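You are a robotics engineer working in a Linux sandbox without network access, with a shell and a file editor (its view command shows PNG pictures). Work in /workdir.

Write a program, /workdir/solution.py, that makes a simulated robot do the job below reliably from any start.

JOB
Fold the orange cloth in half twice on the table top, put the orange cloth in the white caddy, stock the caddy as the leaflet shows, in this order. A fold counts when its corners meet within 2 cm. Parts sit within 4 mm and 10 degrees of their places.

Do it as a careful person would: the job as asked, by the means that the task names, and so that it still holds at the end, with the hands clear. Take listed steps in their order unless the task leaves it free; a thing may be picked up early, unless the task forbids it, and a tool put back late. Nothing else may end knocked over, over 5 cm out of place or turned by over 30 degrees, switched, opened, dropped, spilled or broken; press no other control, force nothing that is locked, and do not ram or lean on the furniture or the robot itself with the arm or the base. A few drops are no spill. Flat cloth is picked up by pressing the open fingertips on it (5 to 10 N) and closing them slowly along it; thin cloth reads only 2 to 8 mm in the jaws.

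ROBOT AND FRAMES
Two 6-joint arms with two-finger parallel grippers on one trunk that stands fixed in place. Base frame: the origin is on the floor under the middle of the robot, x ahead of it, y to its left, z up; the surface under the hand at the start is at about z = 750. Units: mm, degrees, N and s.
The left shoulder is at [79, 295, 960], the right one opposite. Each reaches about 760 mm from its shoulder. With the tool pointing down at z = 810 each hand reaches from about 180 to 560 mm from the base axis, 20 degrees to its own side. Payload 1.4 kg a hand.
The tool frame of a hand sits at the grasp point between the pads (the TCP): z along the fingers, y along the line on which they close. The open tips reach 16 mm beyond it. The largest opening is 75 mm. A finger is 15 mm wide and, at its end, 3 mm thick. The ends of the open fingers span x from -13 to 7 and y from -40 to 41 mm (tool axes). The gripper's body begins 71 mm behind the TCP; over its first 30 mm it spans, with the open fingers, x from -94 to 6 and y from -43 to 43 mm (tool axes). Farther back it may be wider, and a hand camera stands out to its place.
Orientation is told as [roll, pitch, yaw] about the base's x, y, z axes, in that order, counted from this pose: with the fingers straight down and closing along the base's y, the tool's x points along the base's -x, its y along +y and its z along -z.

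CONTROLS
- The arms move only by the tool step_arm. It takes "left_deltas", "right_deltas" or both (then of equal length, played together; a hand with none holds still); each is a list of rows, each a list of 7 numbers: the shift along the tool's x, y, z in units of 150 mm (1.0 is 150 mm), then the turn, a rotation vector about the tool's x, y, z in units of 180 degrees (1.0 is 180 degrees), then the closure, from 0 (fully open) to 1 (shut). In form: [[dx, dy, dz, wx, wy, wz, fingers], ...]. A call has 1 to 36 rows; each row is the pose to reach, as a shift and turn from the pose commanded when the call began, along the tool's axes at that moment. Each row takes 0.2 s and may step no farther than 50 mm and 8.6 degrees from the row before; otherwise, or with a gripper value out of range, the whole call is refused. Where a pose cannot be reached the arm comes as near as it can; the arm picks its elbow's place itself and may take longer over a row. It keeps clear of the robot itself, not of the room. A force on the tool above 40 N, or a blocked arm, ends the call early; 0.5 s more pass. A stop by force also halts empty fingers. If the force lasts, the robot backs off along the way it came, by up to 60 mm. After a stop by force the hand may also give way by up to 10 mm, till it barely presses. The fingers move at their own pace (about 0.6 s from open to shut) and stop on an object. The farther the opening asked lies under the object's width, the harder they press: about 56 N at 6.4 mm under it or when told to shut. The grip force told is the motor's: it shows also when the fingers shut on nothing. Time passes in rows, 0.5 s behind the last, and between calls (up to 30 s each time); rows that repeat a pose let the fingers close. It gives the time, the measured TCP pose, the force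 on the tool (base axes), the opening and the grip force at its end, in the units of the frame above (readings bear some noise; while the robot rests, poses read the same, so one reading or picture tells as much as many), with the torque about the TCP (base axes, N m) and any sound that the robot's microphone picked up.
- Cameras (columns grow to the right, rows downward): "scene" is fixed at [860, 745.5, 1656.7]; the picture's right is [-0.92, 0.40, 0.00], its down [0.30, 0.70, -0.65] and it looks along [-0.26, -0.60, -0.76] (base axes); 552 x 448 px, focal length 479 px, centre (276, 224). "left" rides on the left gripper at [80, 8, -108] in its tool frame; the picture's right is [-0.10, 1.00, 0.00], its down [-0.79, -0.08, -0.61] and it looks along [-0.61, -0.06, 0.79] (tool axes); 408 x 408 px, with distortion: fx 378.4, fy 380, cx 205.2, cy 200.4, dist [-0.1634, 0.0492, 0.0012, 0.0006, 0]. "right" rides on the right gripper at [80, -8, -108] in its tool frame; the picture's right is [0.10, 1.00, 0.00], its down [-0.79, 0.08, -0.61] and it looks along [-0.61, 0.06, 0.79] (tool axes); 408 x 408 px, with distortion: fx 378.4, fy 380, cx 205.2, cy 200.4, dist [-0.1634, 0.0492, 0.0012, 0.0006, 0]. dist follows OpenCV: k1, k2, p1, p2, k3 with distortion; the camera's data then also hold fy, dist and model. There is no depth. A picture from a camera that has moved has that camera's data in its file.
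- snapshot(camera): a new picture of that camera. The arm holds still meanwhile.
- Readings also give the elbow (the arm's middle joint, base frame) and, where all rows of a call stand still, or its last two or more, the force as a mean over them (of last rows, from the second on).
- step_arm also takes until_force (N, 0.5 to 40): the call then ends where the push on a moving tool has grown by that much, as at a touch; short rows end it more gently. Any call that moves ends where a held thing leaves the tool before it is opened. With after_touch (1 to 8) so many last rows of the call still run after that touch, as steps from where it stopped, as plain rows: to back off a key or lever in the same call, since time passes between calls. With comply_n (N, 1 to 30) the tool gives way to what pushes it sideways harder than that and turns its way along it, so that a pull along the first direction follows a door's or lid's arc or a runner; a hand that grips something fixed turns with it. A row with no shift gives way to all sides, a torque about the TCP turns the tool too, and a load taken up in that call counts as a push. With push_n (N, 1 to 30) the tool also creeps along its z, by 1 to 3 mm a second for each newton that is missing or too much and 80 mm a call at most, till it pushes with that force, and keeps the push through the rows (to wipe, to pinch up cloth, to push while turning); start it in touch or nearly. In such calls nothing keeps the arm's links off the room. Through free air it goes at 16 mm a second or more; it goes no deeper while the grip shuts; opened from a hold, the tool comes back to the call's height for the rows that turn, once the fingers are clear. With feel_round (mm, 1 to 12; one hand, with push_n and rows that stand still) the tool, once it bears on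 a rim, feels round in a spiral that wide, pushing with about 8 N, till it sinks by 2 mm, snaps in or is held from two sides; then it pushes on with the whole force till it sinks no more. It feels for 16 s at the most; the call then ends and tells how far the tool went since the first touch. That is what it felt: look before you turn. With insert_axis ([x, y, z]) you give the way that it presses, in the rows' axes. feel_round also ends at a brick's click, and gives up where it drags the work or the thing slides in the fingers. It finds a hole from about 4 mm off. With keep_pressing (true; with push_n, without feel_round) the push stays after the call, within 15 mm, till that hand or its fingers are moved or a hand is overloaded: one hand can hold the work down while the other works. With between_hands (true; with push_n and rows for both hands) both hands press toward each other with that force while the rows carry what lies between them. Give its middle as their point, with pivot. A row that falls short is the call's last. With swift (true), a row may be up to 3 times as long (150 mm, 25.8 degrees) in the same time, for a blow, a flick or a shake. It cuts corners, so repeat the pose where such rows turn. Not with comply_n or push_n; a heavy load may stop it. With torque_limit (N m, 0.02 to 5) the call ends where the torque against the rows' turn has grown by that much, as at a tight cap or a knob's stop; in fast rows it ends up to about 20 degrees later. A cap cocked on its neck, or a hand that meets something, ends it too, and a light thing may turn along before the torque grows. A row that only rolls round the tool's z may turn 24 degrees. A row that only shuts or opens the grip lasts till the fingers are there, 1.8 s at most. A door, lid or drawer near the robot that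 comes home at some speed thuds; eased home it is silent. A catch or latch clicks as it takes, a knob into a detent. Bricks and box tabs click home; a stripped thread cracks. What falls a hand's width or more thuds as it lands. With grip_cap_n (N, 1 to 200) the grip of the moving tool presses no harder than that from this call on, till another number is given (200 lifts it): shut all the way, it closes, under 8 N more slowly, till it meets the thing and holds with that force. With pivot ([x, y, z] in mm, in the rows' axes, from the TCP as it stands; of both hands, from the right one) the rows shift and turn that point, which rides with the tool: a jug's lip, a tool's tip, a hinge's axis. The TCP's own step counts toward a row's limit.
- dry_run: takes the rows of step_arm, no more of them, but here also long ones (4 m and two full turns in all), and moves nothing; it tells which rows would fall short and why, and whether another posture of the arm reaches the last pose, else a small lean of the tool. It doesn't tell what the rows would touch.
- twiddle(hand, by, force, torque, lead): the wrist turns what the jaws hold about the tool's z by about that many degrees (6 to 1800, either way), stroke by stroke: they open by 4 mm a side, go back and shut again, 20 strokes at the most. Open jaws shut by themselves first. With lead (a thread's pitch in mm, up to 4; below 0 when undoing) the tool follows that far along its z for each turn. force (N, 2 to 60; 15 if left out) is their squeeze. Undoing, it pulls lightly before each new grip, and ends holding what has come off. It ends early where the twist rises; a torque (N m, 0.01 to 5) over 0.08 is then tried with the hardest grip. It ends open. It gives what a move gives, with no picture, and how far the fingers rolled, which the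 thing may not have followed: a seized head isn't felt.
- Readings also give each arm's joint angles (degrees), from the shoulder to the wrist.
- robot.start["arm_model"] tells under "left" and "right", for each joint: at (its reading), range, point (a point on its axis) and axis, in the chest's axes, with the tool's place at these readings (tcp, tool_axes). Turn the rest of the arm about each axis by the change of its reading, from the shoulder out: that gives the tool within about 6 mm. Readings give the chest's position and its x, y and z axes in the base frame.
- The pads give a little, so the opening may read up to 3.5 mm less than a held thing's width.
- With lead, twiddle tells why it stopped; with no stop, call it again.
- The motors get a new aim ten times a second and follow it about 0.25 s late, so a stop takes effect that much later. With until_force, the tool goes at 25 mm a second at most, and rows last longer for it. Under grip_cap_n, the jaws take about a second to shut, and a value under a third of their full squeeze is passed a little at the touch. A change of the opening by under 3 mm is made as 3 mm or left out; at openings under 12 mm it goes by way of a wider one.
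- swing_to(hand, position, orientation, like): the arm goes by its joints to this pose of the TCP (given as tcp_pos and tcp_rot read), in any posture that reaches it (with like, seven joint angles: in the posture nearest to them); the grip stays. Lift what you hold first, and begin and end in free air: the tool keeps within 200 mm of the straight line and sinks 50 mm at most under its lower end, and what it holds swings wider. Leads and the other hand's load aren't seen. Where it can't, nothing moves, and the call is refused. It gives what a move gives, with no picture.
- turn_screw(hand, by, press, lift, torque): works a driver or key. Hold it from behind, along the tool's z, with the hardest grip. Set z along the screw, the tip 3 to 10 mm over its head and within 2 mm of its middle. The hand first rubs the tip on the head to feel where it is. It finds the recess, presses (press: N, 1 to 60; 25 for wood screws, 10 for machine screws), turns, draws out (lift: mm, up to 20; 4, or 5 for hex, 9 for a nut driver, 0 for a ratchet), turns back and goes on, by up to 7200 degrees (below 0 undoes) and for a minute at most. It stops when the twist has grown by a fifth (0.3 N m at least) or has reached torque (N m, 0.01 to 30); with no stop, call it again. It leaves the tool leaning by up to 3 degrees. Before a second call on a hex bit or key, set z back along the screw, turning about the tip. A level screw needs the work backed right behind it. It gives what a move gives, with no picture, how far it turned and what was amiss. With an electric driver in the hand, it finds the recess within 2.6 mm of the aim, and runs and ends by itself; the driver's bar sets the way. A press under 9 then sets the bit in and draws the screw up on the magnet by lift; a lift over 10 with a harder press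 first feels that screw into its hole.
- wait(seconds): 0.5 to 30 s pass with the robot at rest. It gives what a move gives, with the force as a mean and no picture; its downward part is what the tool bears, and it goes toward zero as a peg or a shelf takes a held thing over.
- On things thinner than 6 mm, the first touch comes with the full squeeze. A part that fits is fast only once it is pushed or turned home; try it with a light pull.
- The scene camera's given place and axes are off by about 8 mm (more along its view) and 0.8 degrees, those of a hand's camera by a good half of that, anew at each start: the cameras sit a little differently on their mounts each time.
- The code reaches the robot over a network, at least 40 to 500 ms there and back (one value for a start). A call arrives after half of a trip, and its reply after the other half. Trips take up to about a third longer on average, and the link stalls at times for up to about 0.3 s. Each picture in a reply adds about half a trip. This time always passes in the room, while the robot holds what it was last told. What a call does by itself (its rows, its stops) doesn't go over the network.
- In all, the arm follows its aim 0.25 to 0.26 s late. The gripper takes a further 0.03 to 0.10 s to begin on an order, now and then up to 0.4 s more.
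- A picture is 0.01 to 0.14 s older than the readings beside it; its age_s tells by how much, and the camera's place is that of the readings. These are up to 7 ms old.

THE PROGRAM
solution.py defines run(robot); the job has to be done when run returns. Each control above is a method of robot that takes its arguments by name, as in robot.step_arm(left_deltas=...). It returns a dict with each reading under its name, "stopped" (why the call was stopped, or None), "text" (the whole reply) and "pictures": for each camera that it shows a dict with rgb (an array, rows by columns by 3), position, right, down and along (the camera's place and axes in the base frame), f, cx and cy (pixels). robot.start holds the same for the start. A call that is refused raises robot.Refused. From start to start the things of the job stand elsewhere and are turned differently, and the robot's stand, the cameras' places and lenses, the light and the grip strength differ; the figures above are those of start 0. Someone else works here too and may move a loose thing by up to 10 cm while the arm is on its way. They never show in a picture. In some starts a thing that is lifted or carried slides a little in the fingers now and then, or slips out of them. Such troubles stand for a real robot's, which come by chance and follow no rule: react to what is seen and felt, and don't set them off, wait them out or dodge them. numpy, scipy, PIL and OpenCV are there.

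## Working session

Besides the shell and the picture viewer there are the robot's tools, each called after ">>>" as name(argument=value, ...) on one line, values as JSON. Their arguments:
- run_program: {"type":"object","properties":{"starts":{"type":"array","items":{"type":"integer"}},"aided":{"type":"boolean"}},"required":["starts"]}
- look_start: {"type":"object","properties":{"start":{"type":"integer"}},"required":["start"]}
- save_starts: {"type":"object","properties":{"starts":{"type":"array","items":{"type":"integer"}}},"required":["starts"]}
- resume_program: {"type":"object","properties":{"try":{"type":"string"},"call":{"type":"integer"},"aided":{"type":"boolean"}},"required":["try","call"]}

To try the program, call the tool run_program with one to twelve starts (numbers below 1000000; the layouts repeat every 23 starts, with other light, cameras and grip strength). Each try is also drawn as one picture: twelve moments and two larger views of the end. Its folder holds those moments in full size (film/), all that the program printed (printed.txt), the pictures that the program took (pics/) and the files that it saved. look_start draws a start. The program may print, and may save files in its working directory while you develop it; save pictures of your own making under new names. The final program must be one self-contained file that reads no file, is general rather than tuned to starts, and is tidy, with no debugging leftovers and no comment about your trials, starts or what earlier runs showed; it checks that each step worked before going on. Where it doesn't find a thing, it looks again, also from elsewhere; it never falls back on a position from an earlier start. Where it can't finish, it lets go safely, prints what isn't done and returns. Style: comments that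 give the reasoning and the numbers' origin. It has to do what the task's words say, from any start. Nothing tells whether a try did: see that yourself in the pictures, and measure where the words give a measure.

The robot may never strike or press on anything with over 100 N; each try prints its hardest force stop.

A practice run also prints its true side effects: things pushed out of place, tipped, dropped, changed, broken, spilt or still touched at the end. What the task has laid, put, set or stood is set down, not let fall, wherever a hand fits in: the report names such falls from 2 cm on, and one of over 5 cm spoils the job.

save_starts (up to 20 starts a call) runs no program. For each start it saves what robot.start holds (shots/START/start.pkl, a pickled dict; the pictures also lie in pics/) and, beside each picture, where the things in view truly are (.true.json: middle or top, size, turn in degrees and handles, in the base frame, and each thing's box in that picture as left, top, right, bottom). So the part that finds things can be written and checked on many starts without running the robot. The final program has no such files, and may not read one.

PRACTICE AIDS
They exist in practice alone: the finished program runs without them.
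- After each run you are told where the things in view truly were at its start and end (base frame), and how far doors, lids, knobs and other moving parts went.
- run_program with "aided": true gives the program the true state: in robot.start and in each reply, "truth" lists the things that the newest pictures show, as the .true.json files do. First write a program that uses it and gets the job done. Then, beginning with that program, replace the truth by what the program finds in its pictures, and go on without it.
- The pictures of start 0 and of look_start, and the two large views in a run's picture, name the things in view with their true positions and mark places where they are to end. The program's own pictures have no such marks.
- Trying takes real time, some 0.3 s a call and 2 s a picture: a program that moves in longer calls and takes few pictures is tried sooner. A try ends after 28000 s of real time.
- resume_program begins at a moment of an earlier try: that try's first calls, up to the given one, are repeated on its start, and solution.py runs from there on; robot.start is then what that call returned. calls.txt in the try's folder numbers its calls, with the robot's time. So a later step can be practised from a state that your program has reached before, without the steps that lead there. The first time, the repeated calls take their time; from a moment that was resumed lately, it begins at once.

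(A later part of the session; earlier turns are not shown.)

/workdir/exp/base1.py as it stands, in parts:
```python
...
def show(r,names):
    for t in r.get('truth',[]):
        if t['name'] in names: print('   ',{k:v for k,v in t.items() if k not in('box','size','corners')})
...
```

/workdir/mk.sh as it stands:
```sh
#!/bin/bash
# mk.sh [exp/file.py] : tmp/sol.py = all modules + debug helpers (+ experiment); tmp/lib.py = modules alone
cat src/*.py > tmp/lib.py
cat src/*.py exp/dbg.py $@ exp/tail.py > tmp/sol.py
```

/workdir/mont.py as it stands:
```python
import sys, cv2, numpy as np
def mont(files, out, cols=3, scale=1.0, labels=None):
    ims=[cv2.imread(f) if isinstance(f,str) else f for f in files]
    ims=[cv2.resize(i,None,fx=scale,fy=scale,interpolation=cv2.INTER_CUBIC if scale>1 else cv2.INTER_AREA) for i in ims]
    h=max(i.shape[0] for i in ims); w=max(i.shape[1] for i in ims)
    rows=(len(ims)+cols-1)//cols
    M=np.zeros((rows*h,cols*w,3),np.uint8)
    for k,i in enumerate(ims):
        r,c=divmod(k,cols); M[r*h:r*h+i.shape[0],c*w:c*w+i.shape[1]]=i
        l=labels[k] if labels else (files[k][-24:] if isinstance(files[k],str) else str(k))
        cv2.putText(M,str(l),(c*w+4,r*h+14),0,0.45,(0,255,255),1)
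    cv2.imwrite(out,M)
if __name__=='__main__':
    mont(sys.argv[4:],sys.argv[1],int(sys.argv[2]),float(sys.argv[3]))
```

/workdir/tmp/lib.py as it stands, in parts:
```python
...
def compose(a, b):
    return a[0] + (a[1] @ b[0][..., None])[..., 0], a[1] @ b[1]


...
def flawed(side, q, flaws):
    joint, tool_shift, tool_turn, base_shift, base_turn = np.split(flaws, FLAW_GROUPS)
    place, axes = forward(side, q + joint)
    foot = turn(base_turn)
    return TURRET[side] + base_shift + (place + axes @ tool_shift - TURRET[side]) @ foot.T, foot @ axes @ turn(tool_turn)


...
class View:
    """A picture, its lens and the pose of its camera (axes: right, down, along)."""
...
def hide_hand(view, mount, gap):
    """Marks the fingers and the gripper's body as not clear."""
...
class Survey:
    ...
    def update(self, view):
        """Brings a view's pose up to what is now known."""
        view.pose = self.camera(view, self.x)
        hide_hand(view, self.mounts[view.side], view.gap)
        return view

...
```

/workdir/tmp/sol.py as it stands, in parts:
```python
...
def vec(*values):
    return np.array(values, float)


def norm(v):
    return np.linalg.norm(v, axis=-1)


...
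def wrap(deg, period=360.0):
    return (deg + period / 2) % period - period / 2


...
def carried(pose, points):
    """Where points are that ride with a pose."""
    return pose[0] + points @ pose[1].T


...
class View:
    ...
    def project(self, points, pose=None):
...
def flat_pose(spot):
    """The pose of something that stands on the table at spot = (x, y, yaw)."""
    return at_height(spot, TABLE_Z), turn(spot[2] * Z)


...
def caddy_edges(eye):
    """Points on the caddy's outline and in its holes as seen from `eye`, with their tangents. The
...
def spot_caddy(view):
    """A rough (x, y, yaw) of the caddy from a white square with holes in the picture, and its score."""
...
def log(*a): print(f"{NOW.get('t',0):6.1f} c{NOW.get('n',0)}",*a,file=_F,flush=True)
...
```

>>> run_program(starts=[230,254,278,302,326,350,374,398,422,446,470,494], aided=true)

```text
start 230: the program ran to its end; ended at 89 s after 40 calls; force stops 0; side effects: none; picture: runs/022_start230/film.png
truly, at the start (base frame, mm): orange cloth middle [488.0, 83.0, 754.0], its own corners [[494.0, 257.0, 754.0], [314.0, 86.0, 753.0], [494.0, -81.0, 753.0], [648.0, 69.0, 753.0]], 97% lying open; table top top [885.0, 36.0, 750.0], turned -45.0 degrees; white caddy top [723.0, 281.0, 754.0], turned -135.0 degrees; sealed blue spray middle [315.0, 48.0, 814.0], turned -55.0 degrees; small refill bottle middle [352.0, -32.0, 800.0], turned -54.0 degrees; small water bottle middle [290.0, -35.0, 800.0], turned -44.0 degrees; orange funnel middle [390.0, -92.0, 787.0], turned -54.0 degrees; neck brush middle [336.0, -130.0, 812.0], turned -54.0 degrees; wiping cloth middle [429.0, -272.0, 760.0], its own corners [[439.0, -219.0, 753.0], [548.0, -249.0, 753.0], [480.0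, -316.0, 760.0], [297.0, -264.0, 767.0]], 65% lying open; bottle carton lid middle [569.0, -457.0, 878.0], turned to -0.0 degrees (shut 0.0, open 150.0); bottle carton middle [576.0, -449.0, 814.0], turned -45.0 degrees; kit board middle [329.0, -55.0, 769.0], turned -144.0 degrees; sponge middle [580.0, -99.0, 766.0]; small funnel middle [665.0, -7.0, 784.0], turned -45.0 degrees
truly, at the end (base frame, mm): orange cloth middle [488.0, 83.0, 754.0], its own corners [[494.0, 257.0, 754.0], [314.0, 86.0, 753.0], [494.0, -81.0, 753.0], [648.0, 69.0, 753.0]], 97% lying open; table top top [885.0, 36.0, 750.0], turned -45.0 degrees; white caddy top [723.0, 281.0, 754.0], turned -135.0 degrees; sealed blue spray middle [315.0, 48.0, 814.0], turned -55.0 degrees; small refill bottle middle [352.0, -32.0, 800.0], turned -54.0 degrees; small water bottle middle [290.0, -35.0, 800.0], turned -44.0 degrees; orange funnel middle [390.0, -92.0, 787.0], turned -54.0 degrees; neck brush middle [336.0, -130.0, 812.0], turned -54.0 degrees; kit board middle [329.0, -55.0, 769.0], turned -144.0 degrees; wiping cloth middle [429.0, -272.0, 760.0], its own corners [[439.0, -219.0, 753.0], [548.0, -249.0, 753.0], [480.0, -316.0, 760.0], [297.0, -264.0, 767.0]], 65% lying open; sponge middle [580.0, -99.0, 766.0]; label middle [635.0, -263.0, 751.0], turned -45.0 degrees; label middle [659.0, -239.0, 751.0], turned -45.0 degrees; bottle carton lid middle [569.0, -457.0, 878.0], turned to -0.0 degrees (shut 0.0, open 150.0); label backing card middle [665.0, -269.0, 750.0], turned -45.0 degrees; bottle carton middle [576.0, -449.0, 814.0], turned -45.0 degrees
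truly, parts that move: bottle carton lid turns from 0 (shut) to 150 (open) degrees: -0 at the start, -0 to -0 on the way, -0 at the end; black spray button slides from 0 (shut) to 6 (open) mm: -0 at the start, -0 to -0 on the way, -0 at the end; white spray button slides from 0 (shut) to 6 (open) mm: -0 at the start, -0 to -0 on the way, -0 at the end
caddy [-10.3   2.1 360.4] edge [  1.  171.2   0. ] 0.08586593650559848 t 88.0

start 254: the program ran to its end; ended at 94 s after 53 calls; force stops 0; side effects: none; picture: runs/022_start254/film.png
truly, at the start (base frame, mm): orange cloth middle [502.0, 28.0, 754.0], its own corners [[510.0, 202.0, 754.0], [327.0, 34.0, 753.0], [505.0, -136.0, 753.0], [661.0, 13.0, 753.0]], 98% lying open; table top top [885.0, -34.0, 750.0], turned -45.0 degrees; white caddy top [723.0, 210.0, 754.0], turned -135.0 degrees; sealed blue spray middle [275.0, -134.0, 814.0], turned 153.0 degrees; small refill bottle middle [352.0, -98.0, 800.0], turned -96.0 degrees; small water bottle middle [310.0, -10.0, 794.0], turned 64.0 degrees; orange funnel middle [417.0, -164.0, 787.0], turned -45.0 degrees; neck brush middle [370.0, -211.0, 812.0], turned -45.0 degrees; wiping cloth middle [429.0, -343.0, 760.0], its own corners [[439.0, -290.0, 753.0], [548.0, -319.0, 753.0], [480.0, -387.0, 760.0], [297.0, -335.0, 767.0]], 65% lying open; bottle carton lid middle [569.0, -527.0, 878.0], turned to -0.0 degrees (shut 0.0, open 150.0); kit board middle [351.0, -138.0, 769.0], turned -135.0 degrees; bottle carton middle [576.0, -520.0, 814.0], turned -45.0 degrees; sponge middle [580.0, -170.0, 766.0]; small funnel middle [665.0, -78.0, 784.0], turned -45.0 degrees
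truly, at the end (base frame, mm): orange cloth middle [502.0, 28.0, 754.0], its own corners [[510.0, 202.0, 754.0], [327.0, 34.0, 753.0], [505.0, -136.0, 753.0], [661.0, 13.0, 753.0]], 98% lying open; table top top [885.0, -34.0, 750.0], turned -45.0 degrees; white caddy top [723.0, 210.0, 754.0], turned -135.0 degrees; sealed blue spray middle [275.0, -134.0, 814.0], turned 153.0 degrees; small refill bottle middle [352.0, -98.0, 800.0], turned -96.0 degrees; small water bottle middle [310.0, -10.0, 794.0], turned 64.0 degrees; orange funnel middle [417.0, -164.0, 787.0], turned -45.0 degrees; neck brush middle [370.0, -211.0, 812.0], turned -45.0 degrees; kit board middle [351.0, -138.0, 769.0], turned -135.0 degrees; wiping cloth middle [429.0, -343.0, 760.0], its own corners [[439.0, -290.0, 753.0], [548.0, -319.0, 753.0], [480.0, -387.0, 760.0], [297.0, -335.0, 767.0]], 65% lying open; sponge middle [580.0, -170.0, 766.0]; small funnel middle [665.0, -78.0, 784.0], turned -45.0 degrees; label middle [635.0, -333.0, 751.0], turned -45.0 degrees; label middle [659.0, -309.0, 751.0], turned -45.0 degrees; label backing card middle [665.0, -339.0, 750.0], turned -45.0 degrees; label middle [671.0, -369.0, 751.0], turned -45.0 degrees
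truly, parts that move: bottle carton lid turns from 0 (shut) to 150 (open) degrees: -0 at the start, -0 to -0 on the way, -0 at the end; black spray button slides from 0 (shut) to 6 (open) mm: -0 at the start, -0 to -0 on the way, -0 at the end; white spray button slides from 0 (shut) to 6 (open) mm: -0 at the start, -0 to -0 on the way, -0 at the end
caddy [ 12.3  -5.9 359.7] edge [  4.1 169.7   0. ] 0.06611123163290245 t 93.8

start 278: the program ran to its end; ended at 23 s after 13 calls; force stops 0; side effects: none; picture: runs/022_start278/film.png
truly, at the start (base frame, mm): orange cloth middle [500.0, 116.0, 754.0], its own corners [[505.0, 290.0, 754.0], [326.0, 118.0, 753.0], [507.0, -48.0, 753.0], [660.0, 104.0, 753.0]], 97% lying open; table top top [885.0, 36.0, 750.0], turned -45.0 degrees; white caddy top [723.0, 281.0, 754.0], turned -135.0 degrees; sealed blue spray middle [324.0, -83.0, 814.0], turned -50.0 degrees; small refill bottle middle [266.0, -46.0, 800.0], turned -121.0 degrees; small water bottle middle [306.0, -7.0, 800.0], turned -50.0 degrees; orange funnel middle [310.0, 51.0, 781.0], turned 35.0 degrees; neck brush middle [368.0, -138.0, 812.0], turned -50.0 degrees; kit board middle [354.0, -64.0, 769.0], turned -140.0 degrees; wiping cloth middle [429.0, -272.0, 760.0], its own corners [[439.0, -219.0, 753.0], [548.0, -249.0, 753.0], [480.0, -316.0, 760.0], [297.0, -264.0, 767.0]], 65% lying open; sponge middle [580.0, -99.0, 766.0]
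truly, at the end (base frame, mm): orange cloth middle [500.0, 116.0, 754.0], its own corners [[505.0, 290.0, 754.0], [326.0, 118.0, 753.0], [507.0, -48.0, 753.0], [660.0, 104.0, 753.0]], 97% lying open; table top top [885.0, 36.0, 750.0], turned -45.0 degrees; sealed blue spray middle [324.0, -83.0, 814.0], turned -50.0 degrees; small refill bottle middle [266.0, -46.0, 800.0], turned -121.0 degrees; small water bottle middle [306.0, -7.0, 800.0], turned -50.0 degrees; orange funnel middle [310.0, 51.0, 781.0], turned 35.0 degrees; neck brush middle [368.0, -138.0, 812.0], turned -50.0 degrees; bottle carton lid middle [569.0, -457.0, 878.0], turned to -0.0 degrees (shut 0.0, open 150.0); kit board middle [354.0, -64.0, 769.0], turned -140.0 degrees; bottle carton middle [576.0, -449.0, 814.0], turned -45.0 degrees; sponge middle [580.0, -99.0, 766.0]; small funnel middle [665.0, -7.0, 784.0], turned -45.0 degrees; black spray button middle [740.0, -101.0, 863.0], slid to -0.0 (shut 0.0, open 6.0); sprayer middle [740.0, -101.0, 806.0], turned -5.0 degrees; wiping cloth middle [429.0, -272.0, 760.0], its own corners [[439.0, -219.0, 753.0], [548.0, -249.0, 753.0], [480.0, -316.0, 760.0], [297.0, -264.0, 767.0]], 65% lying open
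truly, parts that move: bottle carton lid turns from 0 (shut) to 150 (open) degrees: -0 at the start, -0 to -0 on the way, -0 at the end; black spray button slides from 0 (shut) to 6 (open) mm: -0 at the start, -0 to -0 on the way, -0 at the end
CRASH Trouble('the caddy was not found')

start 302: the program ran to its end; ended at 82 s after 41 calls; force stops 0; side effects: none; picture: runs/022_start302/film.png
truly, at the start (base frame, mm): orange cloth middle [499.0, -54.0, 754.0], its own corners [[489.0, 120.0, 754.0], [325.0, -67.0, 753.0], [520.0, -217.0, 753.0], [659.0, -52.0, 753.0]], 98% lying open; white caddy top [723.0, 139.0, 754.0], turned -135.0 degrees; sealed blue spray middle [354.0, -176.0, 814.0], turned -60.0 degrees; small refill bottle middle [260.0, -170.0, 800.0], turned -151.0 degrees; small water bottle middle [335.0, -119.0, 800.0], turned 18.0 degrees; orange funnel middle [386.0, -241.0, 787.0], turned -60.0 degrees; neck brush middle [329.0, -274.0, 812.0], turned -60.0 degrees; kit board middle [330.0, -199.0, 769.0], turned -150.0 degrees; wiping cloth middle [429.0, -414.0, 760.0], its own corners [[439.0, -360.0, 753.0], [548.0, -390.0, 753.0], [480.0, -458.0, 760.0], [297.0, -405.0, 767.0]], 65% lying open; sponge middle [580.0, -240.0, 766.0]; small funnel middle [665.0, -148.0, 784.0], turned -45.0 degrees; spray bottle middle [740.0, -243.0, 798.0], turned -5.0 degrees
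truly, at the end (base frame, mm): orange cloth middle [499.0, -54.0, 754.0], its own corners [[489.0, 120.0, 754.0], [325.0, -67.0, 753.0], [520.0, -217.0, 753.0], [659.0, -52.0, 753.0]], 98% lying open; white caddy top [723.0, 139.0, 754.0], turned -135.0 degrees; sealed blue spray middle [354.0, -176.0, 814.0], turned -60.0 degrees; small refill bottle middle [260.0, -170.0, 800.0], turned -151.0 degrees; small water bottle middle [335.0, -119.0, 800.0], turned 18.0 degrees; orange funnel middle [386.0, -241.0, 787.0], turned -60.0 degrees; neck brush middle [329.0, -274.0, 812.0], turned -60.0 degrees; kit board middle [330.0, -199.0, 769.0], turned -150.0 degrees; wiping cloth middle [429.0, -414.0, 760.0], its own corners [[439.0, -360.0, 753.0], [548.0, -390.0, 753.0], [480.0, -458.0, 760.0], [297.0, -405.0, 767.0]], 65% lying open; sponge middle [580.0, -240.0, 766.0]; label middle [659.0, -380.0, 751.0], turned -45.0 degrees; label backing card middle [665.0, -410.0, 750.0], turned -45.0 degrees; label middle [671.0, -440.0, 751.0], turned -45.0 degrees; small funnel middle [665.0, -148.0, 784.0], turned -45.0 degrees
truly, parts that move: bottle carton lid turns from 0 (shut) to 150 (open) degrees: -0 at the start, -0 to -0 on the way, -0 at the end
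caddy [ -1.3   2.3 360.2] edge [ -1.9 168.2   0. ] 0.1219719516635962 t 81.1

start 326: the program ran to its end; ended at 76 s after 40 calls; force stops 0; side effects: none; picture: runs/022_start326/film.png
truly, at the start (base frame, mm): orange cloth middle [479.0, -26.0, 754.0], its own corners [[483.0, 149.0, 754.0], [305.0, -25.0, 753.0], [487.0, -190.0, 753.0], [639.0, -37.0, 753.0]], 97% lying open; white caddy top [688.0, 175.0, 754.0], turned -135.0 degrees; sealed blue spray middle [271.0, -231.0, 814.0], turned -171.0 degrees; small refill bottle middle [380.0, -70.0, 771.0], turned 67.0 degrees; small water bottle middle [293.0, -160.0, 800.0], turned -35.0 degrees; orange funnel middle [374.0, -209.0, 787.0], turned -44.0 degrees; neck brush middle [328.0, -257.0, 812.0], turned -44.0 degrees; kit board middle [308.0, -184.0, 769.0], turned -134.0 degrees; wiping cloth middle [394.0, -378.0, 760.0], its own corners [[404.0, -325.0, 753.0], [512.0, -355.0, 753.0], [445.0, -422.0, 760.0], [262.0, -370.0, 767.0]], 65% lying open; sponge middle [544.0, -205.0, 766.0]; label middle [599.0, -369.0, 751.0], turned -45.0 degrees; label middle [623.0, -345.0, 751.0], turned -45.0 degrees; small funnel middle [629.0, -113.0, 784.0], turned -45.0 degrees; bottle carton lid middle [533.0, -563.0, 878.0], turned to -0.0 degrees (shut 0.0, open 150.0); black spray button middle [705.0, -207.0, 863.0], slid to -0.0 (shut 0.0, open 6.0); label backing card middle [629.0, -375.0, 750.0], turned -45.0 degrees
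truly, at the end (base frame, mm): orange cloth middle [479.0, -26.0, 754.0], its own corners [[483.0, 149.0, 754.0], [305.0, -25.0, 753.0], [487.0, -190.0, 753.0], [639.0, -37.0, 753.0]], 97% lying open; white caddy top [688.0, 175.0, 754.0], turned -135.0 degrees; sealed blue spray middle [271.0, -231.0, 814.0], turned -171.0 degrees; small refill bottle middle [380.0, -70.0, 771.0], turned 67.0 degrees; small water bottle middle [293.0, -160.0, 800.0], turned -35.0 degrees; orange funnel middle [374.0, -209.0, 787.0], turned -44.0 degrees; neck brush middle [328.0, -257.0, 812.0], turned -44.0 degrees; wiping cloth middle [394.0, -378.0, 760.0], its own corners [[404.0, -325.0, 753.0], [512.0, -355.0, 753.0], [445.0, -422.0, 760.0], [262.0, -370.0, 767.0]], 65% lying open; kit board middle [308.0, -184.0, 769.0], turned -134.0 degrees; sponge middle [544.0, -205.0, 766.0]; bottle carton lid middle [533.0, -563.0, 878.0], turned to -0.0 degrees (shut 0.0, open 150.0); label middle [599.0, -369.0, 751.0], turned -45.0 degrees; bottle carton middle [541.0, -555.0, 814.0], turned -45.0 degrees; label middle [623.0, -345.0, 751.0], turned -45.0 degrees; label backing card middle [629.0, -375.0, 750.0], turned -45.0 degrees; label middle [635.0, -405.0, 751.0], turned -45.0 degrees
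truly, parts that move: bottle carton lid turns from 0 (shut) to 150 (open) degrees: -0 at the start, -0 to -0 on the way, -0 at the end; black spray button slides from 0 (shut) to 6 (open) mm: -0 at the start, -0 to -0 on the way, -0 at the end; white spray button slides from 0 (shut) to 6 (open) mm: -0 at the start, -0 to -0 on the way, -0 at the end
caddy [ -1.3  11.7 360.7] edge [ -4.9 170.8   0. ] -0.23366724219712864 t 76.0

start 350: the program ran to its end; ended at 46 s after 25 calls; force stops 0; side effects: none; picture: runs/022_start350/film.png
truly, at the start (base frame, mm): orange cloth middle [558.0, 139.0, 754.0], its own corners [[559.0, 314.0, 754.0], [383.0, 138.0, 753.0], [567.0, -25.0, 753.0], [717.0, 130.0, 753.0]], 96% lying open; table top top [920.0, 72.0, 750.0], turned -45.0 degrees; white caddy top [759.0, 316.0, 754.0], turned -135.0 degrees; sealed blue spray middle [339.0, -69.0, 814.0], turned -49.0 degrees; small refill bottle middle [432.0, 65.0, 768.0], turned -51.0 degrees; small water bottle middle [283.0, 42.0, 794.0], turned 125.0 degrees; orange funnel middle [480.0, -43.0, 781.0], turned 58.0 degrees; neck brush middle [383.0, -123.0, 812.0], turned -49.0 degrees; bottle carton lid middle [604.0, -421.0, 878.0], turned to -0.0 degrees (shut 0.0, open 150.0); wiping cloth middle [465.0, -237.0, 760.0], its own corners [[475.0, -184.0, 753.0], [583.0, -213.0, 753.0], [516.0, -281.0, 760.0], [332.0, -229.0, 767.0]], 65% lying open; bottle carton middle [612.0, -414.0, 814.0], turned -45.0 degrees; kit board middle [370.0, -49.0, 769.0], turned -139.0 degrees
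truly, at the end (base frame, mm): orange cloth middle [558.0, 139.0, 754.0], its own corners [[559.0, 314.0, 754.0], [383.0, 138.0, 753.0], [567.0, -25.0, 753.0], [717.0, 130.0, 753.0]], 96% lying open; table top top [920.0, 72.0, 750.0], turned -45.0 degrees; white caddy top [759.0, 316.0, 754.0], turned -135.0 degrees; sealed blue spray middle [339.0, -69.0, 814.0], turned -49.0 degrees; small refill bottle middle [432.0, 65.0, 768.0], turned -51.0 degrees; small water bottle middle [283.0, 42.0, 794.0], turned 125.0 degrees; orange funnel middle [480.0, -43.0, 781.0], turned 58.0 degrees; neck brush middle [383.0, -123.0, 812.0], turned -49.0 degrees; kit board middle [370.0, -49.0, 769.0], turned -139.0 degrees; bottle carton lid middle [604.0, -421.0, 878.0], turned to -0.0 degrees (shut 0.0, open 150.0); sponge middle [615.0, -64.0, 766.0]; bottle carton middle [612.0, -414.0, 814.0], turned -45.0 degrees; wiping cloth middle [465.0, -237.0, 760.0], its own corners [[475.0, -184.0, 753.0], [583.0, -213.0, 753.0], [516.0, -281.0, 760.0], [332.0, -229.0, 767.0]], 65% lying open; small funnel middle [700.0, 28.0, 784.0], turned -45.0 degrees
truly, parts that move: bottle carton lid turns from 0 (shut) to 150 (open) degrees: -0 at the start, -0 to -0 on the way, -0 at the end; black spray button slides from 0 (shut) to 6 (open) mm: -0 at the start, -0 to -0 on the way, -0 at the end
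CRASH Trouble('the caddy was not found')

start 374: the program ran to its end; ended at 35 s after 19 calls; force stops 0; side effects: none; picture: runs/022_start374/film.png
truly, at the start (base frame, mm): orange cloth middle [478.0, -71.0, 754.0], its own corners [[350.0, 47.0, 754.0], [361.0, -201.0, 753.0], [605.0, -175.0, 753.0], [592.0, 41.0, 753.0]], 98% lying open; sealed blue spray middle [421.0, -174.0, 770.0], turned -22.0 degrees; small refill bottle middle [478.0, -268.0, 800.0], turned 135.0 degrees; small water bottle middle [395.0, -330.0, 800.0], turned -136.0 degrees; orange funnel middle [543.0, -312.0, 787.0], turned -12.0 degrees; neck brush middle [529.0, -376.0, 812.0], turned -12.0 degrees; kit board middle [474.0, -325.0, 769.0], turned -102.0 degrees; white caddy middle [541.0, 210.0, 768.0], turned -90.0 degrees
truly, at the end (base frame, mm): orange cloth middle [478.0, -71.0, 754.0], its own corners [[350.0, 47.0, 754.0], [361.0, -201.0, 753.0], [605.0, -175.0, 753.0], [592.0, 41.0, 753.0]], 98% lying open; white caddy top [513.0, 210.0, 754.0], turned -90.0 degrees; sealed blue spray middle [421.0, -174.0, 770.0], turned -22.0 degrees; small refill bottle middle [478.0, -268.0, 800.0], turned 135.0 degrees; small water bottle middle [395.0, -330.0, 800.0], turned -136.0 degrees; orange funnel middle [543.0, -312.0, 787.0], turned -12.0 degrees; neck brush middle [529.0, -376.0, 812.0], turned -12.0 degrees; white caddy middle [541.0, 210.0, 768.0], turned -90.0 degrees; kit board middle [474.0, -325.0, 769.0], turned -102.0 degrees
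CRASH Trouble('the caddy was not found')

start 398: the program ran to its end; ended at 80 s after 40 calls; force stops 0; side effects: none; picture: runs/022_start398/film.png
truly, at the start (base frame, mm): orange cloth middle [549.0, 127.0, 754.0], its own corners [[557.0, 301.0, 754.0], [375.0, 132.0, 753.0], [553.0, -37.0, 753.0], [708.0, 112.0, 753.0]], 98% lying open; table top top [920.0, 72.0, 750.0], turned -45.0 degrees; white caddy top [759.0, 316.0, 754.0], turned -135.0 degrees; sealed blue spray middle [251.0, -78.0, 766.0], turned 121.0 degrees; small refill bottle middle [365.0, -24.0, 800.0], turned 66.0 degrees; small water bottle middle [318.0, 21.0, 800.0], turned 43.0 degrees; orange funnel middle [461.0, -35.0, 787.0], turned 46.0 degrees; neck brush middle [389.0, -107.0, 812.0], turned -59.0 degrees; kit board middle [388.0, -32.0, 769.0], turned -149.0 degrees; bottle carton lid middle [604.0, -421.0, 878.0], turned to -0.0 degrees (shut 0.0, open 150.0); wiping cloth middle [465.0, -237.0, 760.0], its own corners [[475.0, -183.0, 753.0], [583.0, -213.0, 753.0], [516.0, -281.0, 760.0], [332.0, -229.0, 767.0]], 65% lying open; bottle carton middle [612.0, -413.0, 814.0], turned -45.0 degrees; sponge middle [615.0, -63.0, 766.0]
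truly, at the end (base frame, mm): orange cloth middle [549.0, 127.0, 754.0], its own corners [[557.0, 301.0, 754.0], [375.0, 132.0, 753.0], [553.0, -37.0, 753.0], [708.0, 112.0, 753.0]], 98% lying open; table top top [920.0, 72.0, 750.0], turned -45.0 degrees; white caddy top [759.0, 316.0, 754.0], turned -135.0 degrees; sealed blue spray middle [251.0, -78.0, 766.0], turned 121.0 degrees; small refill bottle middle [365.0, -24.0, 800.0], turned 66.0 degrees; small water bottle middle [318.0, 21.0, 800.0], turned 43.0 degrees; orange funnel middle [461.0, -35.0, 787.0], turned 46.0 degrees; neck brush middle [389.0, -107.0, 812.0], turned -59.0 degrees; kit board middle [388.0, -32.0, 769.0], turned -149.0 degrees; wiping cloth middle [465.0, -237.0, 760.0], its own corners [[475.0, -183.0, 753.0], [583.0, -213.0, 753.0], [516.0, -281.0, 760.0], [332.0, -229.0, 767.0]], 65% lying open; sponge middle [615.0, -63.0, 766.0]; label middle [670.0, -227.0, 751.0], turned -45.0 degrees; label middle [694.0, -203.0, 751.0], turned -45.0 degrees; bottle carton lid middle [604.0, -421.0, 878.0], turned to -0.0 degrees (shut 0.0, open 150.0); label backing card middle [700.0, -233.0, 750.0], turned -45.0 degrees; bottle carton middle [612.0, -413.0, 814.0], turned -45.0 degrees
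truly, parts that move: bottle carton lid turns from 0 (shut) to 150 (open) degrees: -0 at the start, -0 to -0 on the way, -0 at the end; black spray button slides from 0 (shut) to 6 (open) mm: -0 at the start, -0 to -0 on the way, -0 at the end; white spray button slides from 0 (shut) to 6 (open) mm: -0 at the start, -0 to -0 on the way, -0 at the end
caddy [  6.1 -11.5 359.4] edge [  5.4 169.8   0. ] 0.2927658119782848 t 79.8

start 422: the program ran to its end; ended at 91 s after 42 calls; force stops 0; side effects: none; picture: runs/022_start422/film.png
truly, at the start (base frame, mm): orange cloth middle [515.0, 10.0, 754.0], its own corners [[518.0, 184.0, 754.0], [340.0, 11.0, 753.0], [523.0, -154.0, 753.0], [674.0, -1.0, 753.0]], 97% lying open; table top top [885.0, -34.0, 750.0], turned -45.0 degrees; white caddy top [723.0, 210.0, 754.0], turned -135.0 degrees; sealed blue spray middle [287.0, -175.0, 814.0], turned -39.0 degrees; small refill bottle middle [338.0, -135.0, 800.0], turned -66.0 degrees; small water bottle middle [273.0, -100.0, 800.0], turned 128.0 degrees; orange funnel middle [458.0, -160.0, 781.0], turned -48.0 degrees; neck brush middle [340.0, -220.0, 812.0], turned -39.0 degrees; kit board middle [313.0, -150.0, 769.0], turned -129.0 degrees; wiping cloth middle [429.0, -343.0, 760.0], its own corners [[439.0, -290.0, 753.0], [548.0, -319.0, 753.0], [480.0, -387.0, 760.0], [297.0, -335.0, 767.0]], 65% lying open; sponge middle [580.0, -170.0, 766.0]; label middle [635.0, -333.0, 751.0], turned -45.0 degrees; label middle [659.0, -309.0, 751.0], turned -45.0 degrees; bottle carton lid middle [569.0, -527.0, 878.0], turned to -0.0 degrees (shut 0.0, open 150.0); small funnel middle [665.0, -78.0, 784.0], turned -45.0 degrees;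 label backing card middle [665.0, -339.0, 750.0], turned -45.0 degrees
truly, at the end (base frame, mm): orange cloth middle [515.0, 10.0, 754.0], its own corners [[518.0, 184.0, 754.0], [340.0, 11.0, 753.0], [523.0, -154.0, 753.0], [674.0, -1.0, 753.0]], 97% lying open; table top top [885.0, -34.0, 750.0], turned -45.0 degrees; white caddy top [723.0, 210.0, 754.0], turned -135.0 degrees; sealed blue spray middle [287.0, -175.0, 814.0], turned -39.0 degrees; small refill bottle middle [338.0, -135.0, 800.0], turned -66.0 degrees; small water bottle middle [273.0, -100.0, 800.0], turned 128.0 degrees; orange funnel middle [458.0, -160.0, 781.0], turned -48.0 degrees; neck brush middle [340.0, -220.0, 812.0], turned -39.0 degrees; kit board middle [313.0, -150.0, 769.0], turned -129.0 degrees; wiping cloth middle [429.0, -343.0, 760.0], its own corners [[439.0, -290.0, 753.0], [548.0, -319.0, 753.0], [480.0, -387.0, 760.0], [297.0, -335.0, 767.0]], 65% lying open; sponge middle [580.0, -170.0, 766.0]; label middle [635.0, -333.0, 751.0], turned -45.0 degrees; bottle carton lid middle [569.0, -527.0, 878.0], turned to -0.0 degrees (shut 0.0, open 150.0); label middle [659.0, -309.0, 751.0], turned -45.0 degrees; bottle carton middle [576.0, -520.0, 814.0], turned -45.0 degrees; label backing card middle [665.0, -339.0, 750.0], turned -45.0 degrees
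truly, parts that move: bottle carton lid turns from 0 (shut) to 150 (open) degrees: -0 at the start, -0 to -0 on the way, -0 at the end; black spray button slides from 0 (shut) to 6 (open) mm: -0 at the start, -0 to -0 on the way, -0 at the end; white spray button slides from 0 (shut) to 6 (open) mm: -0 at the start, -0 to -0 on the way, -0 at the end
caddy [-10.7   4.3 360.3] edge [ -3.7 174.    0. ] -0.1921556737034109 t 90.0

start 446: the program ran to its end; ended at 75 s after 40 calls; force stops 0; side effects: none; picture: runs/022_start446/film.png
truly, at the start (base frame, mm): orange cloth middle [517.0, 28.0, 754.0], its own corners [[529.0, 202.0, 754.0], [343.0, 37.0, 753.0], [517.0, -136.0, 753.0], [676.0, 10.0, 753.0]], 98% lying open; white caddy top [723.0, 210.0, 754.0], turned -135.0 degrees; sealed blue spray middle [203.0, -200.0, 765.0], turned -42.0 degrees; small refill bottle middle [307.0, -188.0, 800.0], turned -32.0 degrees; small water bottle middle [320.0, -59.0, 800.0], turned -45.0 degrees; orange funnel middle [456.0, -165.0, 781.0], turned 49.0 degrees; neck brush middle [353.0, -209.0, 812.0], turned -45.0 degrees; kit board middle [334.0, -136.0, 769.0], turned -135.0 degrees; wiping cloth middle [429.0, -343.0, 760.0], its own corners [[439.0, -290.0, 753.0], [548.0, -319.0, 753.0], [480.0, -387.0, 760.0], [297.0, -335.0, 767.0]], 65% lying open; sponge middle [580.0, -170.0, 766.0]; small funnel middle [665.0, -78.0, 784.0], turned -45.0 degrees; label middle [635.0, -333.0, 751.0], turned -45.0 degrees
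truly, at the end (base frame, mm): orange cloth middle [517.0, 28.0, 754.0], its own corners [[529.0, 202.0, 754.0], [343.0, 37.0, 753.0], [517.0, -136.0, 753.0], [676.0, 10.0, 753.0]], 98% lying open; white caddy top [723.0, 210.0, 754.0], turned -135.0 degrees; sealed blue spray middle [203.0, -200.0, 765.0], turned -42.0 degrees; small refill bottle middle [307.0, -188.0, 800.0], turned -32.0 degrees; small water bottle middle [320.0, -59.0, 800.0], turned -45.0 degrees; orange funnel middle [456.0, -165.0, 781.0], turned 49.0 degrees; neck brush middle [353.0, -209.0, 812.0], turned -45.0 degrees; kit board middle [334.0, -136.0, 769.0], turned -135.0 degrees; wiping cloth middle [429.0, -343.0, 760.0], its own corners [[439.0, -290.0, 753.0], [548.0, -319.0, 753.0], [480.0, -387.0, 760.0], [297.0, -335.0, 767.0]], 65% lying open; sponge middle [580.0, -170.0, 766.0]; label middle [635.0, -333.0, 751.0], turned -45.0 degrees; small funnel middle [665.0, -78.0, 784.0], turned -45.0 degrees; label middle [659.0, -309.0, 751.0], turned -45.0 degrees
truly, parts that move: bottle carton lid turns from 0 (shut) to 150 (open) degrees: -0 at the start, -0 to -0 on the way, -0 at the end; black spray button slides from 0 (shut) to 6 (open) mm: -0 at the start, -0 to -0 on the way, -0 at the end; white spray button slides from 0 (shut) to 6 (open) mm: -0 at the start, -0 to -0 on the way, -0 at the end
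caddy [ 14.3 -11.4 359. ] edge [  3.2 173.8   0. ] -0.18299337224937062 t 75.2

start 470: the program ran to its end; ended at 90 s after 40 calls; force stops 0; side effects: none; picture: runs/022_start470/film.png
truly, at the start (base frame, mm): orange cloth middle [516.0, 102.0, 754.0], its own corners [[509.0, 276.0, 754.0], [342.0, 92.0, 753.0], [534.0, -61.0, 753.0], [676.0, 101.0, 753.0]], 97% lying open; white caddy top [723.0, 281.0, 754.0], turned -135.0 degrees; sealed blue spray middle [275.0, -187.0, 765.0], turned -35.0 degrees; small refill bottle middle [409.0, 40.0, 771.0], turned -29.0 degrees; small water bottle middle [253.0, -29.0, 800.0], turned 119.0 degrees; orange funnel middle [412.0, -81.0, 787.0], turned -35.0 degrees; neck brush middle [375.0, -135.0, 812.0], turned -35.0 degrees; kit board middle [343.0, -66.0, 769.0], turned -125.0 degrees; wiping cloth middle [429.0, -272.0, 760.0], its own corners [[439.0, -219.0, 753.0], [548.0, -249.0, 753.0], [480.0, -316.0, 760.0], [297.0, -264.0, 767.0]], 65% lying open; sponge middle [580.0, -99.0, 766.0]; label middle [635.0, -263.0, 751.0], turned -45.0 degrees; label middle [659.0, -239.0, 751.0], turned -45.0 degrees; small funnel middle [665.0, -7.0, 784.0], turned -45.0 degrees; bottle carton lid middle [569.0, -457.0, 878.0], turned to -0.0 degrees (shut 0.0, open 150.0); label backing card middle [665.0, -269.0, 750.0], turned -45.0 degrees; black spray button middle [740.0, -101.0, 863.0], slid to -0.0 (shut 0.0, open 6.0)
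truly, at the end (base frame, mm): orange cloth middle [516.0, 102.0, 754.0], its own corners [[509.0, 276.0, 754.0], [342.0, 92.0, 753.0], [534.0, -61.0, 753.0], [676.0, 101.0, 753.0]], 97% lying open; table top top [885.0, 36.0, 750.0], turned -45.0 degrees; white caddy top [723.0, 281.0, 754.0], turned -135.0 degrees; sealed blue spray middle [275.0, -187.0, 765.0], turned -35.0 degrees; small refill bottle middle [409.0, 40.0, 771.0], turned -29.0 degrees; small water bottle middle [253.0, -29.0, 800.0], turned 119.0 degrees; orange funnel middle [412.0, -81.0, 787.0], turned -35.0 degrees; neck brush middle [375.0, -135.0, 812.0], turned -35.0 degrees; kit board middle [343.0, -66.0, 769.0], turned -125.0 degrees; wiping cloth middle [429.0, -272.0, 760.0], its own corners [[439.0, -219.0, 753.0], [548.0, -249.0, 753.0], [480.0, -316.0, 760.0], [297.0, -264.0, 767.0]], 65% lying open; sponge middle [580.0, -99.0, 766.0]; label middle [635.0, -263.0, 751.0], turned -45.0 degrees; label middle [659.0, -239.0, 751.0], turned -45.0 degrees; label backing card middle [665.0, -269.0, 750.0], turned -45.0 degrees; bottle carton lid middle [569.0, -457.0, 878.0], turned to -0.0 degrees (shut 0.0, open 150.0); label middle [671.0, -299.0, 751.0], turned -45.0 degrees
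truly, parts that move: bottle carton lid turns from 0 (shut) to 150 (open) degrees: -0 at the start, -0 to -0 on the way, -0 at the end; black spray button slides from 0 (shut) to 6 (open) mm: -0 at the start, -0 to -0 on the way, -0 at the end; white spray button slides from 0 (shut) to 6 (open) mm: -0 at the start, -0 to -0 on the way, -0 at the end
caddy [ -7.9   1.2 360.1] edge [  1.5 170.    0. ] 0.03352802539617983 t 89.8

start 494: the program ran to its end; ended at 81 s after 40 calls; force stops 0; side effects: none; picture: runs/022_start494/film.png
truly, at the start (base frame, mm): orange cloth middle [515.0, 10.0, 754.0], its own corners [[518.0, 184.0, 754.0], [340.0, 11.0, 753.0], [523.0, -154.0, 753.0], [674.0, -1.0, 753.0]], 97% lying open; table top top [885.0, -34.0, 750.0], turned -45.0 degrees; white caddy top [723.0, 210.0, 754.0], turned -135.0 degrees; small refill bottle middle [344.0, -117.0, 800.0], turned -44.0 degrees; small water bottle middle [272.0, -90.0, 800.0], turned -44.0 degrees; orange funnel middle [334.0, -37.0, 781.0], turned -57.0 degrees; neck brush middle [345.0, -216.0, 812.0], turned -44.0 degrees; kit board middle [325.0, -143.0, 769.0], turned -134.0 degrees; wiping cloth middle [429.0, -343.0, 760.0], its own corners [[439.0, -290.0, 753.0], [548.0, -319.0, 753.0], [480.0, -387.0, 760.0], [297.0, -335.0, 767.0]], 65% lying open; sponge middle [580.0, -170.0, 766.0]; small funnel middle [665.0, -78.0, 784.0], turned -45.0 degrees; label middle [635.0, -333.0, 751.0], turned -45.0 degrees; label middle [659.0, -309.0, 751.0], turned -45.0 degrees
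truly, at the end (base frame, mm): orange cloth middle [515.0, 10.0, 754.0], its own corners [[518.0, 184.0, 754.0], [340.0, 11.0, 753.0], [523.0, -154.0, 753.0], [674.0, -1.0, 753.0]], 97% lying open; table top top [885.0, -34.0, 750.0], turned -45.0 degrees; white caddy top [723.0, 210.0, 754.0], turned -135.0 degrees; sealed blue spray middle [201.0, -201.0, 765.0], turned -36.0 degrees; small refill bottle middle [344.0, -117.0, 800.0], turned -44.0 degrees; small water bottle middle [272.0, -90.0, 800.0], turned -44.0 degrees; orange funnel middle [334.0, -37.0, 781.0], turned -57.0 degrees; neck brush middle [345.0, -216.0, 812.0], turned -44.0 degrees; kit board middle [325.0, -143.0, 769.0], turned -134.0 degrees; wiping cloth middle [429.0, -343.0, 760.0], its own corners [[439.0, -290.0, 753.0], [548.0, -319.0, 753.0], [480.0, -387.0, 760.0], [297.0, -335.0, 767.0]], 65% lying open; sponge middle [580.0, -170.0, 766.0]; label middle [635.0, -333.0, 751.0], turned -45.0 degrees; label middle [659.0, -309.0, 751.0], turned -45.0 degrees; small funnel middle [665.0, -78.0, 784.0], turned -45.0 degrees; label backing card middle [665.0, -339.0, 750.0], turned -45.0 degrees; label middle [671.0, -369.0, 751.0], turned -45.0 degrees
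truly, parts that move: bottle carton lid turns from 0 (shut) to 150 (open) degrees: -0 at the start, -0 to -0 on the way, -0 at the end; black spray button slides from 0 (shut) to 6 (open) mm: -0 at the start, -0 to -0 on the way, -0 at the end
caddy [-15.7   8.3 360.6] edge [ -5.3 169.5   0. ] 0.06898115861238807 t 81.0
```

```bash
cd /workdir && for s in 278 350 374; do echo == $s; grep -E "see_|PIC" runs/022_start$s/log.txt | cut -c1-60 | paste -sd' ' | sed 's/  */ /g'; done; grep -c "see_caddy False" runs/022_*/log.txt | paste -sd' '; grep -c "see_edge False" runs/022_*/log.txt | paste -sd' '
cat > tmp/lg.py <<'E'
import sys,pickle,glob,os,time; sys.path.insert(0,'/workdir/tmp'); sys.path.insert(0,'/workdir')
from lib import *
from mont import mont
np.set_printoptions(suppress=True,precision=1,linewidth=220)
def load(d):
    D=pickle.load(open((d if '/' in d else '/workdir/runs/'+d)+'/log.pkl','rb'))
    for e in D['pics']:
        v=View.__new__(View); vars(v).update(e['view']); v.tone=np.sqrt(v.rgb.astype(np.float32)+4); v.clear=np.ones(v.rgb.shape[:2],np.float32)
        if v.side!='scene':
            v.first=v.pose; hide_hand(v,D['mounts'][v.side],v.gap)
        e['view']=v
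    return D
def final(D,v):
    v.pose=compose(flawed(v.side,v.q,D['x'][:18] if v.side=='left' else D['x'][18:36]),D['mounts'][v.side]); return v
def bgr(v): return v.rgb[:,:,::-1].copy()
def find(truth,name,key='centre'): return next((t for t in truth or () if t['name']==name and key in t),None)
def dots(im,sp,c=(0,255,0),k=1):
    for p in np.reshape(sp,(-1,2)): cv2.circle(im,(int((p[0]+.5)*k),int((p[1]+.5)*k)),0 if k==1 else 1,c,-1)
    return im
E
cat > show.py <<'E'
import sys; sys.path.insert(0,'/workdir/tmp')
from lg import *
# show.py cols scale run i,j,k [run i,j,k ...]
cols,scale=int(sys.argv[1]),float(sys.argv[2]); ims=[];lb=[]
for run,idx in zip(sys.argv[3::2],sys.argv[4::2]):
    L=pickle.load(open(f'runs/{run}/log.pkl','rb'))['pics']
    for i in map(int,idx.split(',')):
        im=L[i]['view']['rgb'][:,:,::-1]; s=L[i]['view']['side']
        ims.append(im[:340] if s!='scene' else im[60:400,100:508]); lb.append(f'{run[9:]}:{i}{s[0]}')
mont(ims,'tmp/a.png',cols,scale,lb)
E
python show.py 5 .6 022_start278 0,1,2,3,4 022_start350 0,1,2,3,4 022_start374 0,1,2,3,4
```

```text
== 278
 8.0 c5 PIC 0 left search_views 10.9 c7 PIC 1 left search_views 15.1 c9 PIC 2 left search_views 19.6 c11 PIC 3 right search_views 22.4 c13 PIC 4 right search_views
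== 350
 6.6 c4 PIC 0 left calibrate 10.2 c6 PIC 1 left calibrate 13.1 c8 PIC 2 left calibrate 13.1 c8 see_caddy False 0.15s 13.1 c8 see_caddy False 0.15s 13.1 c8 see_caddy False 0.15s 17.9 c11 PIC 3 left calibrate 21.4 c13 PIC 4 left calibrate 25.2 c15 PIC 5 left calibrate 25.2 c15 see_caddy False 0.15s 25.2 c15 see_caddy False 0.15s 25.2 c15 see_caddy False 0.15s 28.4 c17 PIC 6 left search_views 32.3 c19 PIC 7 left search_views 37.1 c21 PIC 8 left search_views 41.9 c23 PIC 9 right search_views 45.4 c25 PIC 10 right search_views
== 374
 6.5 c4 PIC 0 left calibrate 9.8 c6 PIC 1 left calibrate 15.8 c8 PIC 2 left calibrate 15.8 c8 see_caddy False 0.14s 15.8 c8 see_caddy False 0.14s 15.8 c8 see_caddy False 0.12s 19.7 c11 PIC 3 left search_views 23.1 c13 PIC 4 left search_views 27.4 c15 PIC 5 left search_views 32.0 c17 PIC 6 right search_views 35.0 c19 PIC 7 right search_views
runs/022_start230/log.txt:0 runs/022_start254/log.txt:5 runs/022_start278/log.txt:0 runs/022_start302/log.txt:0 runs/022_start326/log.txt:0 runs/022_start350/log.txt:6 runs/022_start374/log.txt:3 runs/022_start398/log.txt:1 runs/022_start422/log.txt:0 runs/022_start446/log.txt:0 runs/022_start470/log.txt:0 runs/022_start494/log.txt:0
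runs/022_start230/log.txt:2 runs/022_start254/log.txt:2 runs/022_start278/log.txt:0 runs/022_start302/log.txt:3 runs/022_start326/log.txt:2 runs/022_start350/log.txt:0 runs/022_start374/log.txt:0 runs/022_start398/log.txt:0 runs/022_start422/log.txt:2 runs/022_start446/log.txt:0 runs/022_start470/log.txt:1 runs/022_start494/log.txt:2
```

View /workdir/tmp/a.png

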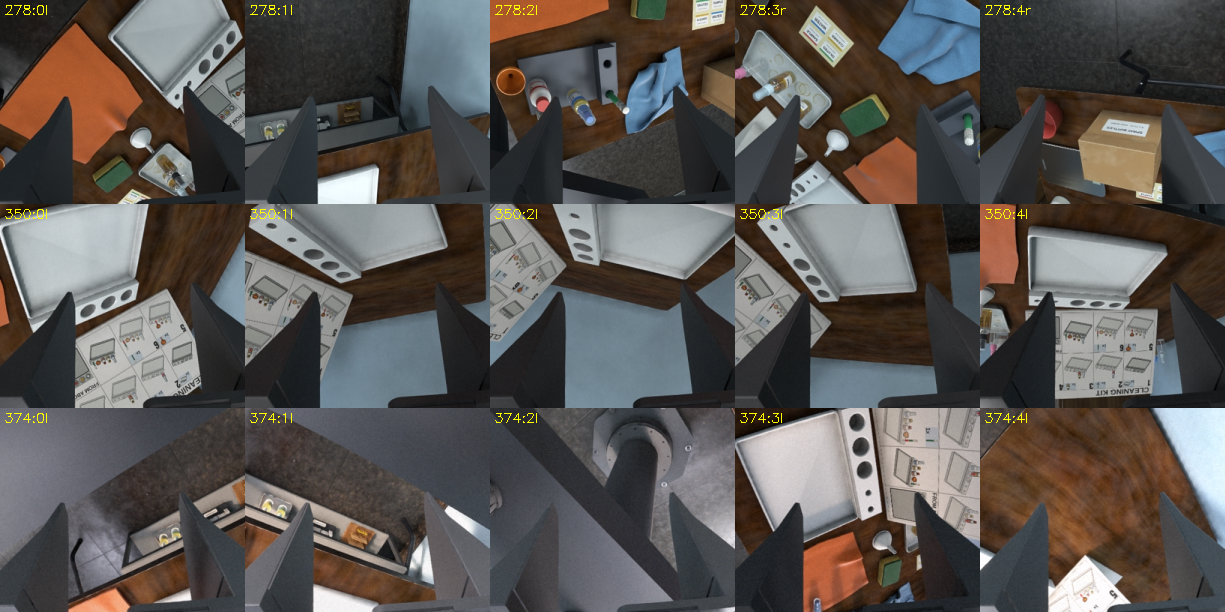

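>>> save_starts(starts=[278,350,374,254,518,542,566,590,614,638,662,686,710,734,758,781,805,829,853,877])

```text
shots/278: start.pkl, pics/000_scene.true.json, pics/000_right.true.json, pics/000_left.true.json
shots/350: start.pkl, pics/000_scene.true.json, pics/000_right.true.json, pics/000_left.true.json
shots/374: start.pkl, pics/000_scene.true.json, pics/000_right.true.json, pics/000_left.true.json
shots/254: start.pkl, pics/000_scene.true.json, pics/000_right.true.json, pics/000_left.true.json
shots/518: start.pkl, pics/000_scene.true.json, pics/000_right.true.json, pics/000_left.true.json
shots/542: start.pkl, pics/000_scene.true.json, pics/000_right.true.json, pics/000_left.true.json
shots/566: start.pkl, pics/000_scene.true.json, pics/000_right.true.json, pics/000_left.true.json
shots/590: start.pkl, pics/000_scene.true.json, pics/000_right.true.json, pics/000_left.true.json
shots/614: start.pkl, pics/000_scene.true.json, pics/000_right.true.json, pics/000_left.true.json
shots/638: start.pkl, pics/000_scene.true.json, pics/000_right.true.json, pics/000_left.true.json
shots/662: start.pkl, pics/000_scene.true.json, pics/000_right.true.json, pics/000_left.true.json
shots/686: start.pkl, pics/000_scene.true.json, pics/000_right.true.json, pics/000_left.true.json
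shots/710: start.pkl, pics/000_scene.true.json, pics/000_right.true.json, pics/000_left.true.json
shots/734: start.pkl, pics/000_scene.true.json, pics/000_right.true.json, pics/000_left.true.json
shots/758: start.pkl, pics/000_scene.true.json, pics/000_right.true.json, pics/000_left.true.json
shots/781: start.pkl, pics/000_scene.true.json, pics/000_right.true.json, pics/000_left.true.json
shots/805: start.pkl, pics/000_scene.true.json, pics/000_right.true.json, pics/000_left.true.json
shots/829: start.pkl, pics/000_scene.true.json, pics/000_right.true.json, pics/000_left.true.json
shots/853: start.pkl, pics/000_scene.true.json, pics/000_right.true.json, pics/000_left.true.json
shots/877: start.pkl, pics/000_scene.true.json, pics/000_right.true.json, pics/000_left.true.json
```

>>> save_starts(starts=[901,925,949,973,997,1021,1045,1069,1093,1117,1141,1165,1189,1213,1237,1261,1285,1309,1333,1357])

```text
shots/901: start.pkl, pics/000_scene.true.json, pics/000_right.true.json, pics/000_left.true.json
shots/925: start.pkl, pics/000_scene.true.json, pics/000_right.true.json, pics/000_left.true.json
shots/949: start.pkl, pics/000_scene.true.json, pics/000_right.true.json, pics/000_left.true.json
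shots/973: start.pkl, pics/000_scene.true.json, pics/000_right.true.json, pics/000_left.true.json
shots/997: start.pkl, pics/000_scene.true.json, pics/000_right.true.json, pics/000_left.true.json
shots/1021: start.pkl, pics/000_scene.true.json, pics/000_right.true.json, pics/000_left.true.json
shots/1045: start.pkl, pics/000_scene.true.json, pics/000_right.true.json, pics/000_left.true.json
shots/1069: start.pkl, pics/000_scene.true.json, pics/000_right.true.json, pics/000_left.true.json
shots/1093: start.pkl, pics/000_scene.true.json, pics/000_right.true.json, pics/000_left.true.json
shots/1117: start.pkl, pics/000_scene.true.json, pics/000_right.true.json, pics/000_left.true.json
shots/1141: start.pkl, pics/000_scene.true.json, pics/000_right.true.json, pics/000_left.true.json
shots/1165: start.pkl, pics/000_scene.true.json, pics/000_right.true.json, pics/000_left.true.json
shots/1189: start.pkl, pics/000_scene.true.json, pics/000_right.true.json, pics/000_left.true.json
shots/1213: start.pkl, pics/000_scene.true.json, pics/000_right.true.json, pics/000_left.true.json
shots/1237: start.pkl, pics/000_scene.true.json, pics/000_right.true.json, pics/000_left.true.json
shots/1261: start.pkl, pics/000_scene.true.json, pics/000_right.true.json, pics/000_left.true.json
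shots/1285: start.pkl, pics/000_scene.true.json, pics/000_right.true.json, pics/000_left.true.json
shots/1309: start.pkl, pics/000_scene.true.json, pics/000_right.true.json, pics/000_left.true.json
shots/1333: start.pkl, pics/000_scene.true.json, pics/000_right.true.json, pics/000_left.true.json
shots/1357: start.pkl, pics/000_scene.true.json, pics/000_right.true.json, pics/000_left.true.json
```

```bash
cd /workdir
cat > tmp/t2.py <<'E'
from lg import *
import json
CAD={}
for k in range(23):
    for f in glob.glob(f'/workdir/shots/{k}/pics/*.true.json'):
        c=find(json.load(open(f))['things'],'white caddy','top')
        if c: CAD[k]=vec(*c['top'][:2],c['yaw'])
CAD[13]=CAD[20]
if __name__=='__main__':
    ims=[];lb=[];out=[];t0=time.time()
    for k in sorted(map(int,os.listdir('/workdir/shots'))):
        v=View(pickle.load(open(f'/workdir/shots/{k}/start.pkl','rb'))['pictures']['scene']); s,p=spot_caddy(v); e=p-CAD[k%23]; e[2]=wrap(e[2])
        ok=norm(e[:2])<45 and abs(e[2])<12; out.append(f"{k}:{s:.2f}{'' if ok else '!'}")
        if not ok or s<.55:
            im=bgr(v); dots(im,v.project(carried(flat_pose(p),caddy_edges(vec(0,0,900))[0]))); ims.append(im); lb.append(f'{k} {s:.2f}')
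    print(' '.join(out),time.time()-t0); mont(ims[:12],'/workdir/tmp/a.png',4,.6,lb)
E
python tmp/t2.py
```

```text
0:0.89 1:0.85 2:0.87 3:0.57! 4:0.81 5:0.65 6:0.76 7:0.79! 8:0.85 9:0.87 10:0.89 11:0.43! 12:0.73 13:0.48! 14:0.53! 15:0.89 16:0.87 17:0.82 18:0.81 19:0.84 20:0.89 21:0.78 22:0.83 254:0.66! 278:0.48! 350:0.64! 374:0.58! 518:0.83 542:0.61! 566:0.57! 590:0.87 614:0.83 638:0.50! 662:0.85 686:0.90 710:0.85 734:0.82 758:0.52! 781:0.50! 805:0.89 829:0.74 853:0.89 877:0.83 901:0.89 925:0.70 949:0.56! 973:0.89 997:0.88 1021:0.87 1045:0.82 1069:0.90 1093:0.76! 1117:0.67! 1141:0.83 1165:0.62! 1189:0.68 1213:0.65 1237:0.84 1261:0.83 1285:0.72 1309:0.64! 1333:0.88 1357:0.69 16.01255226135254
```

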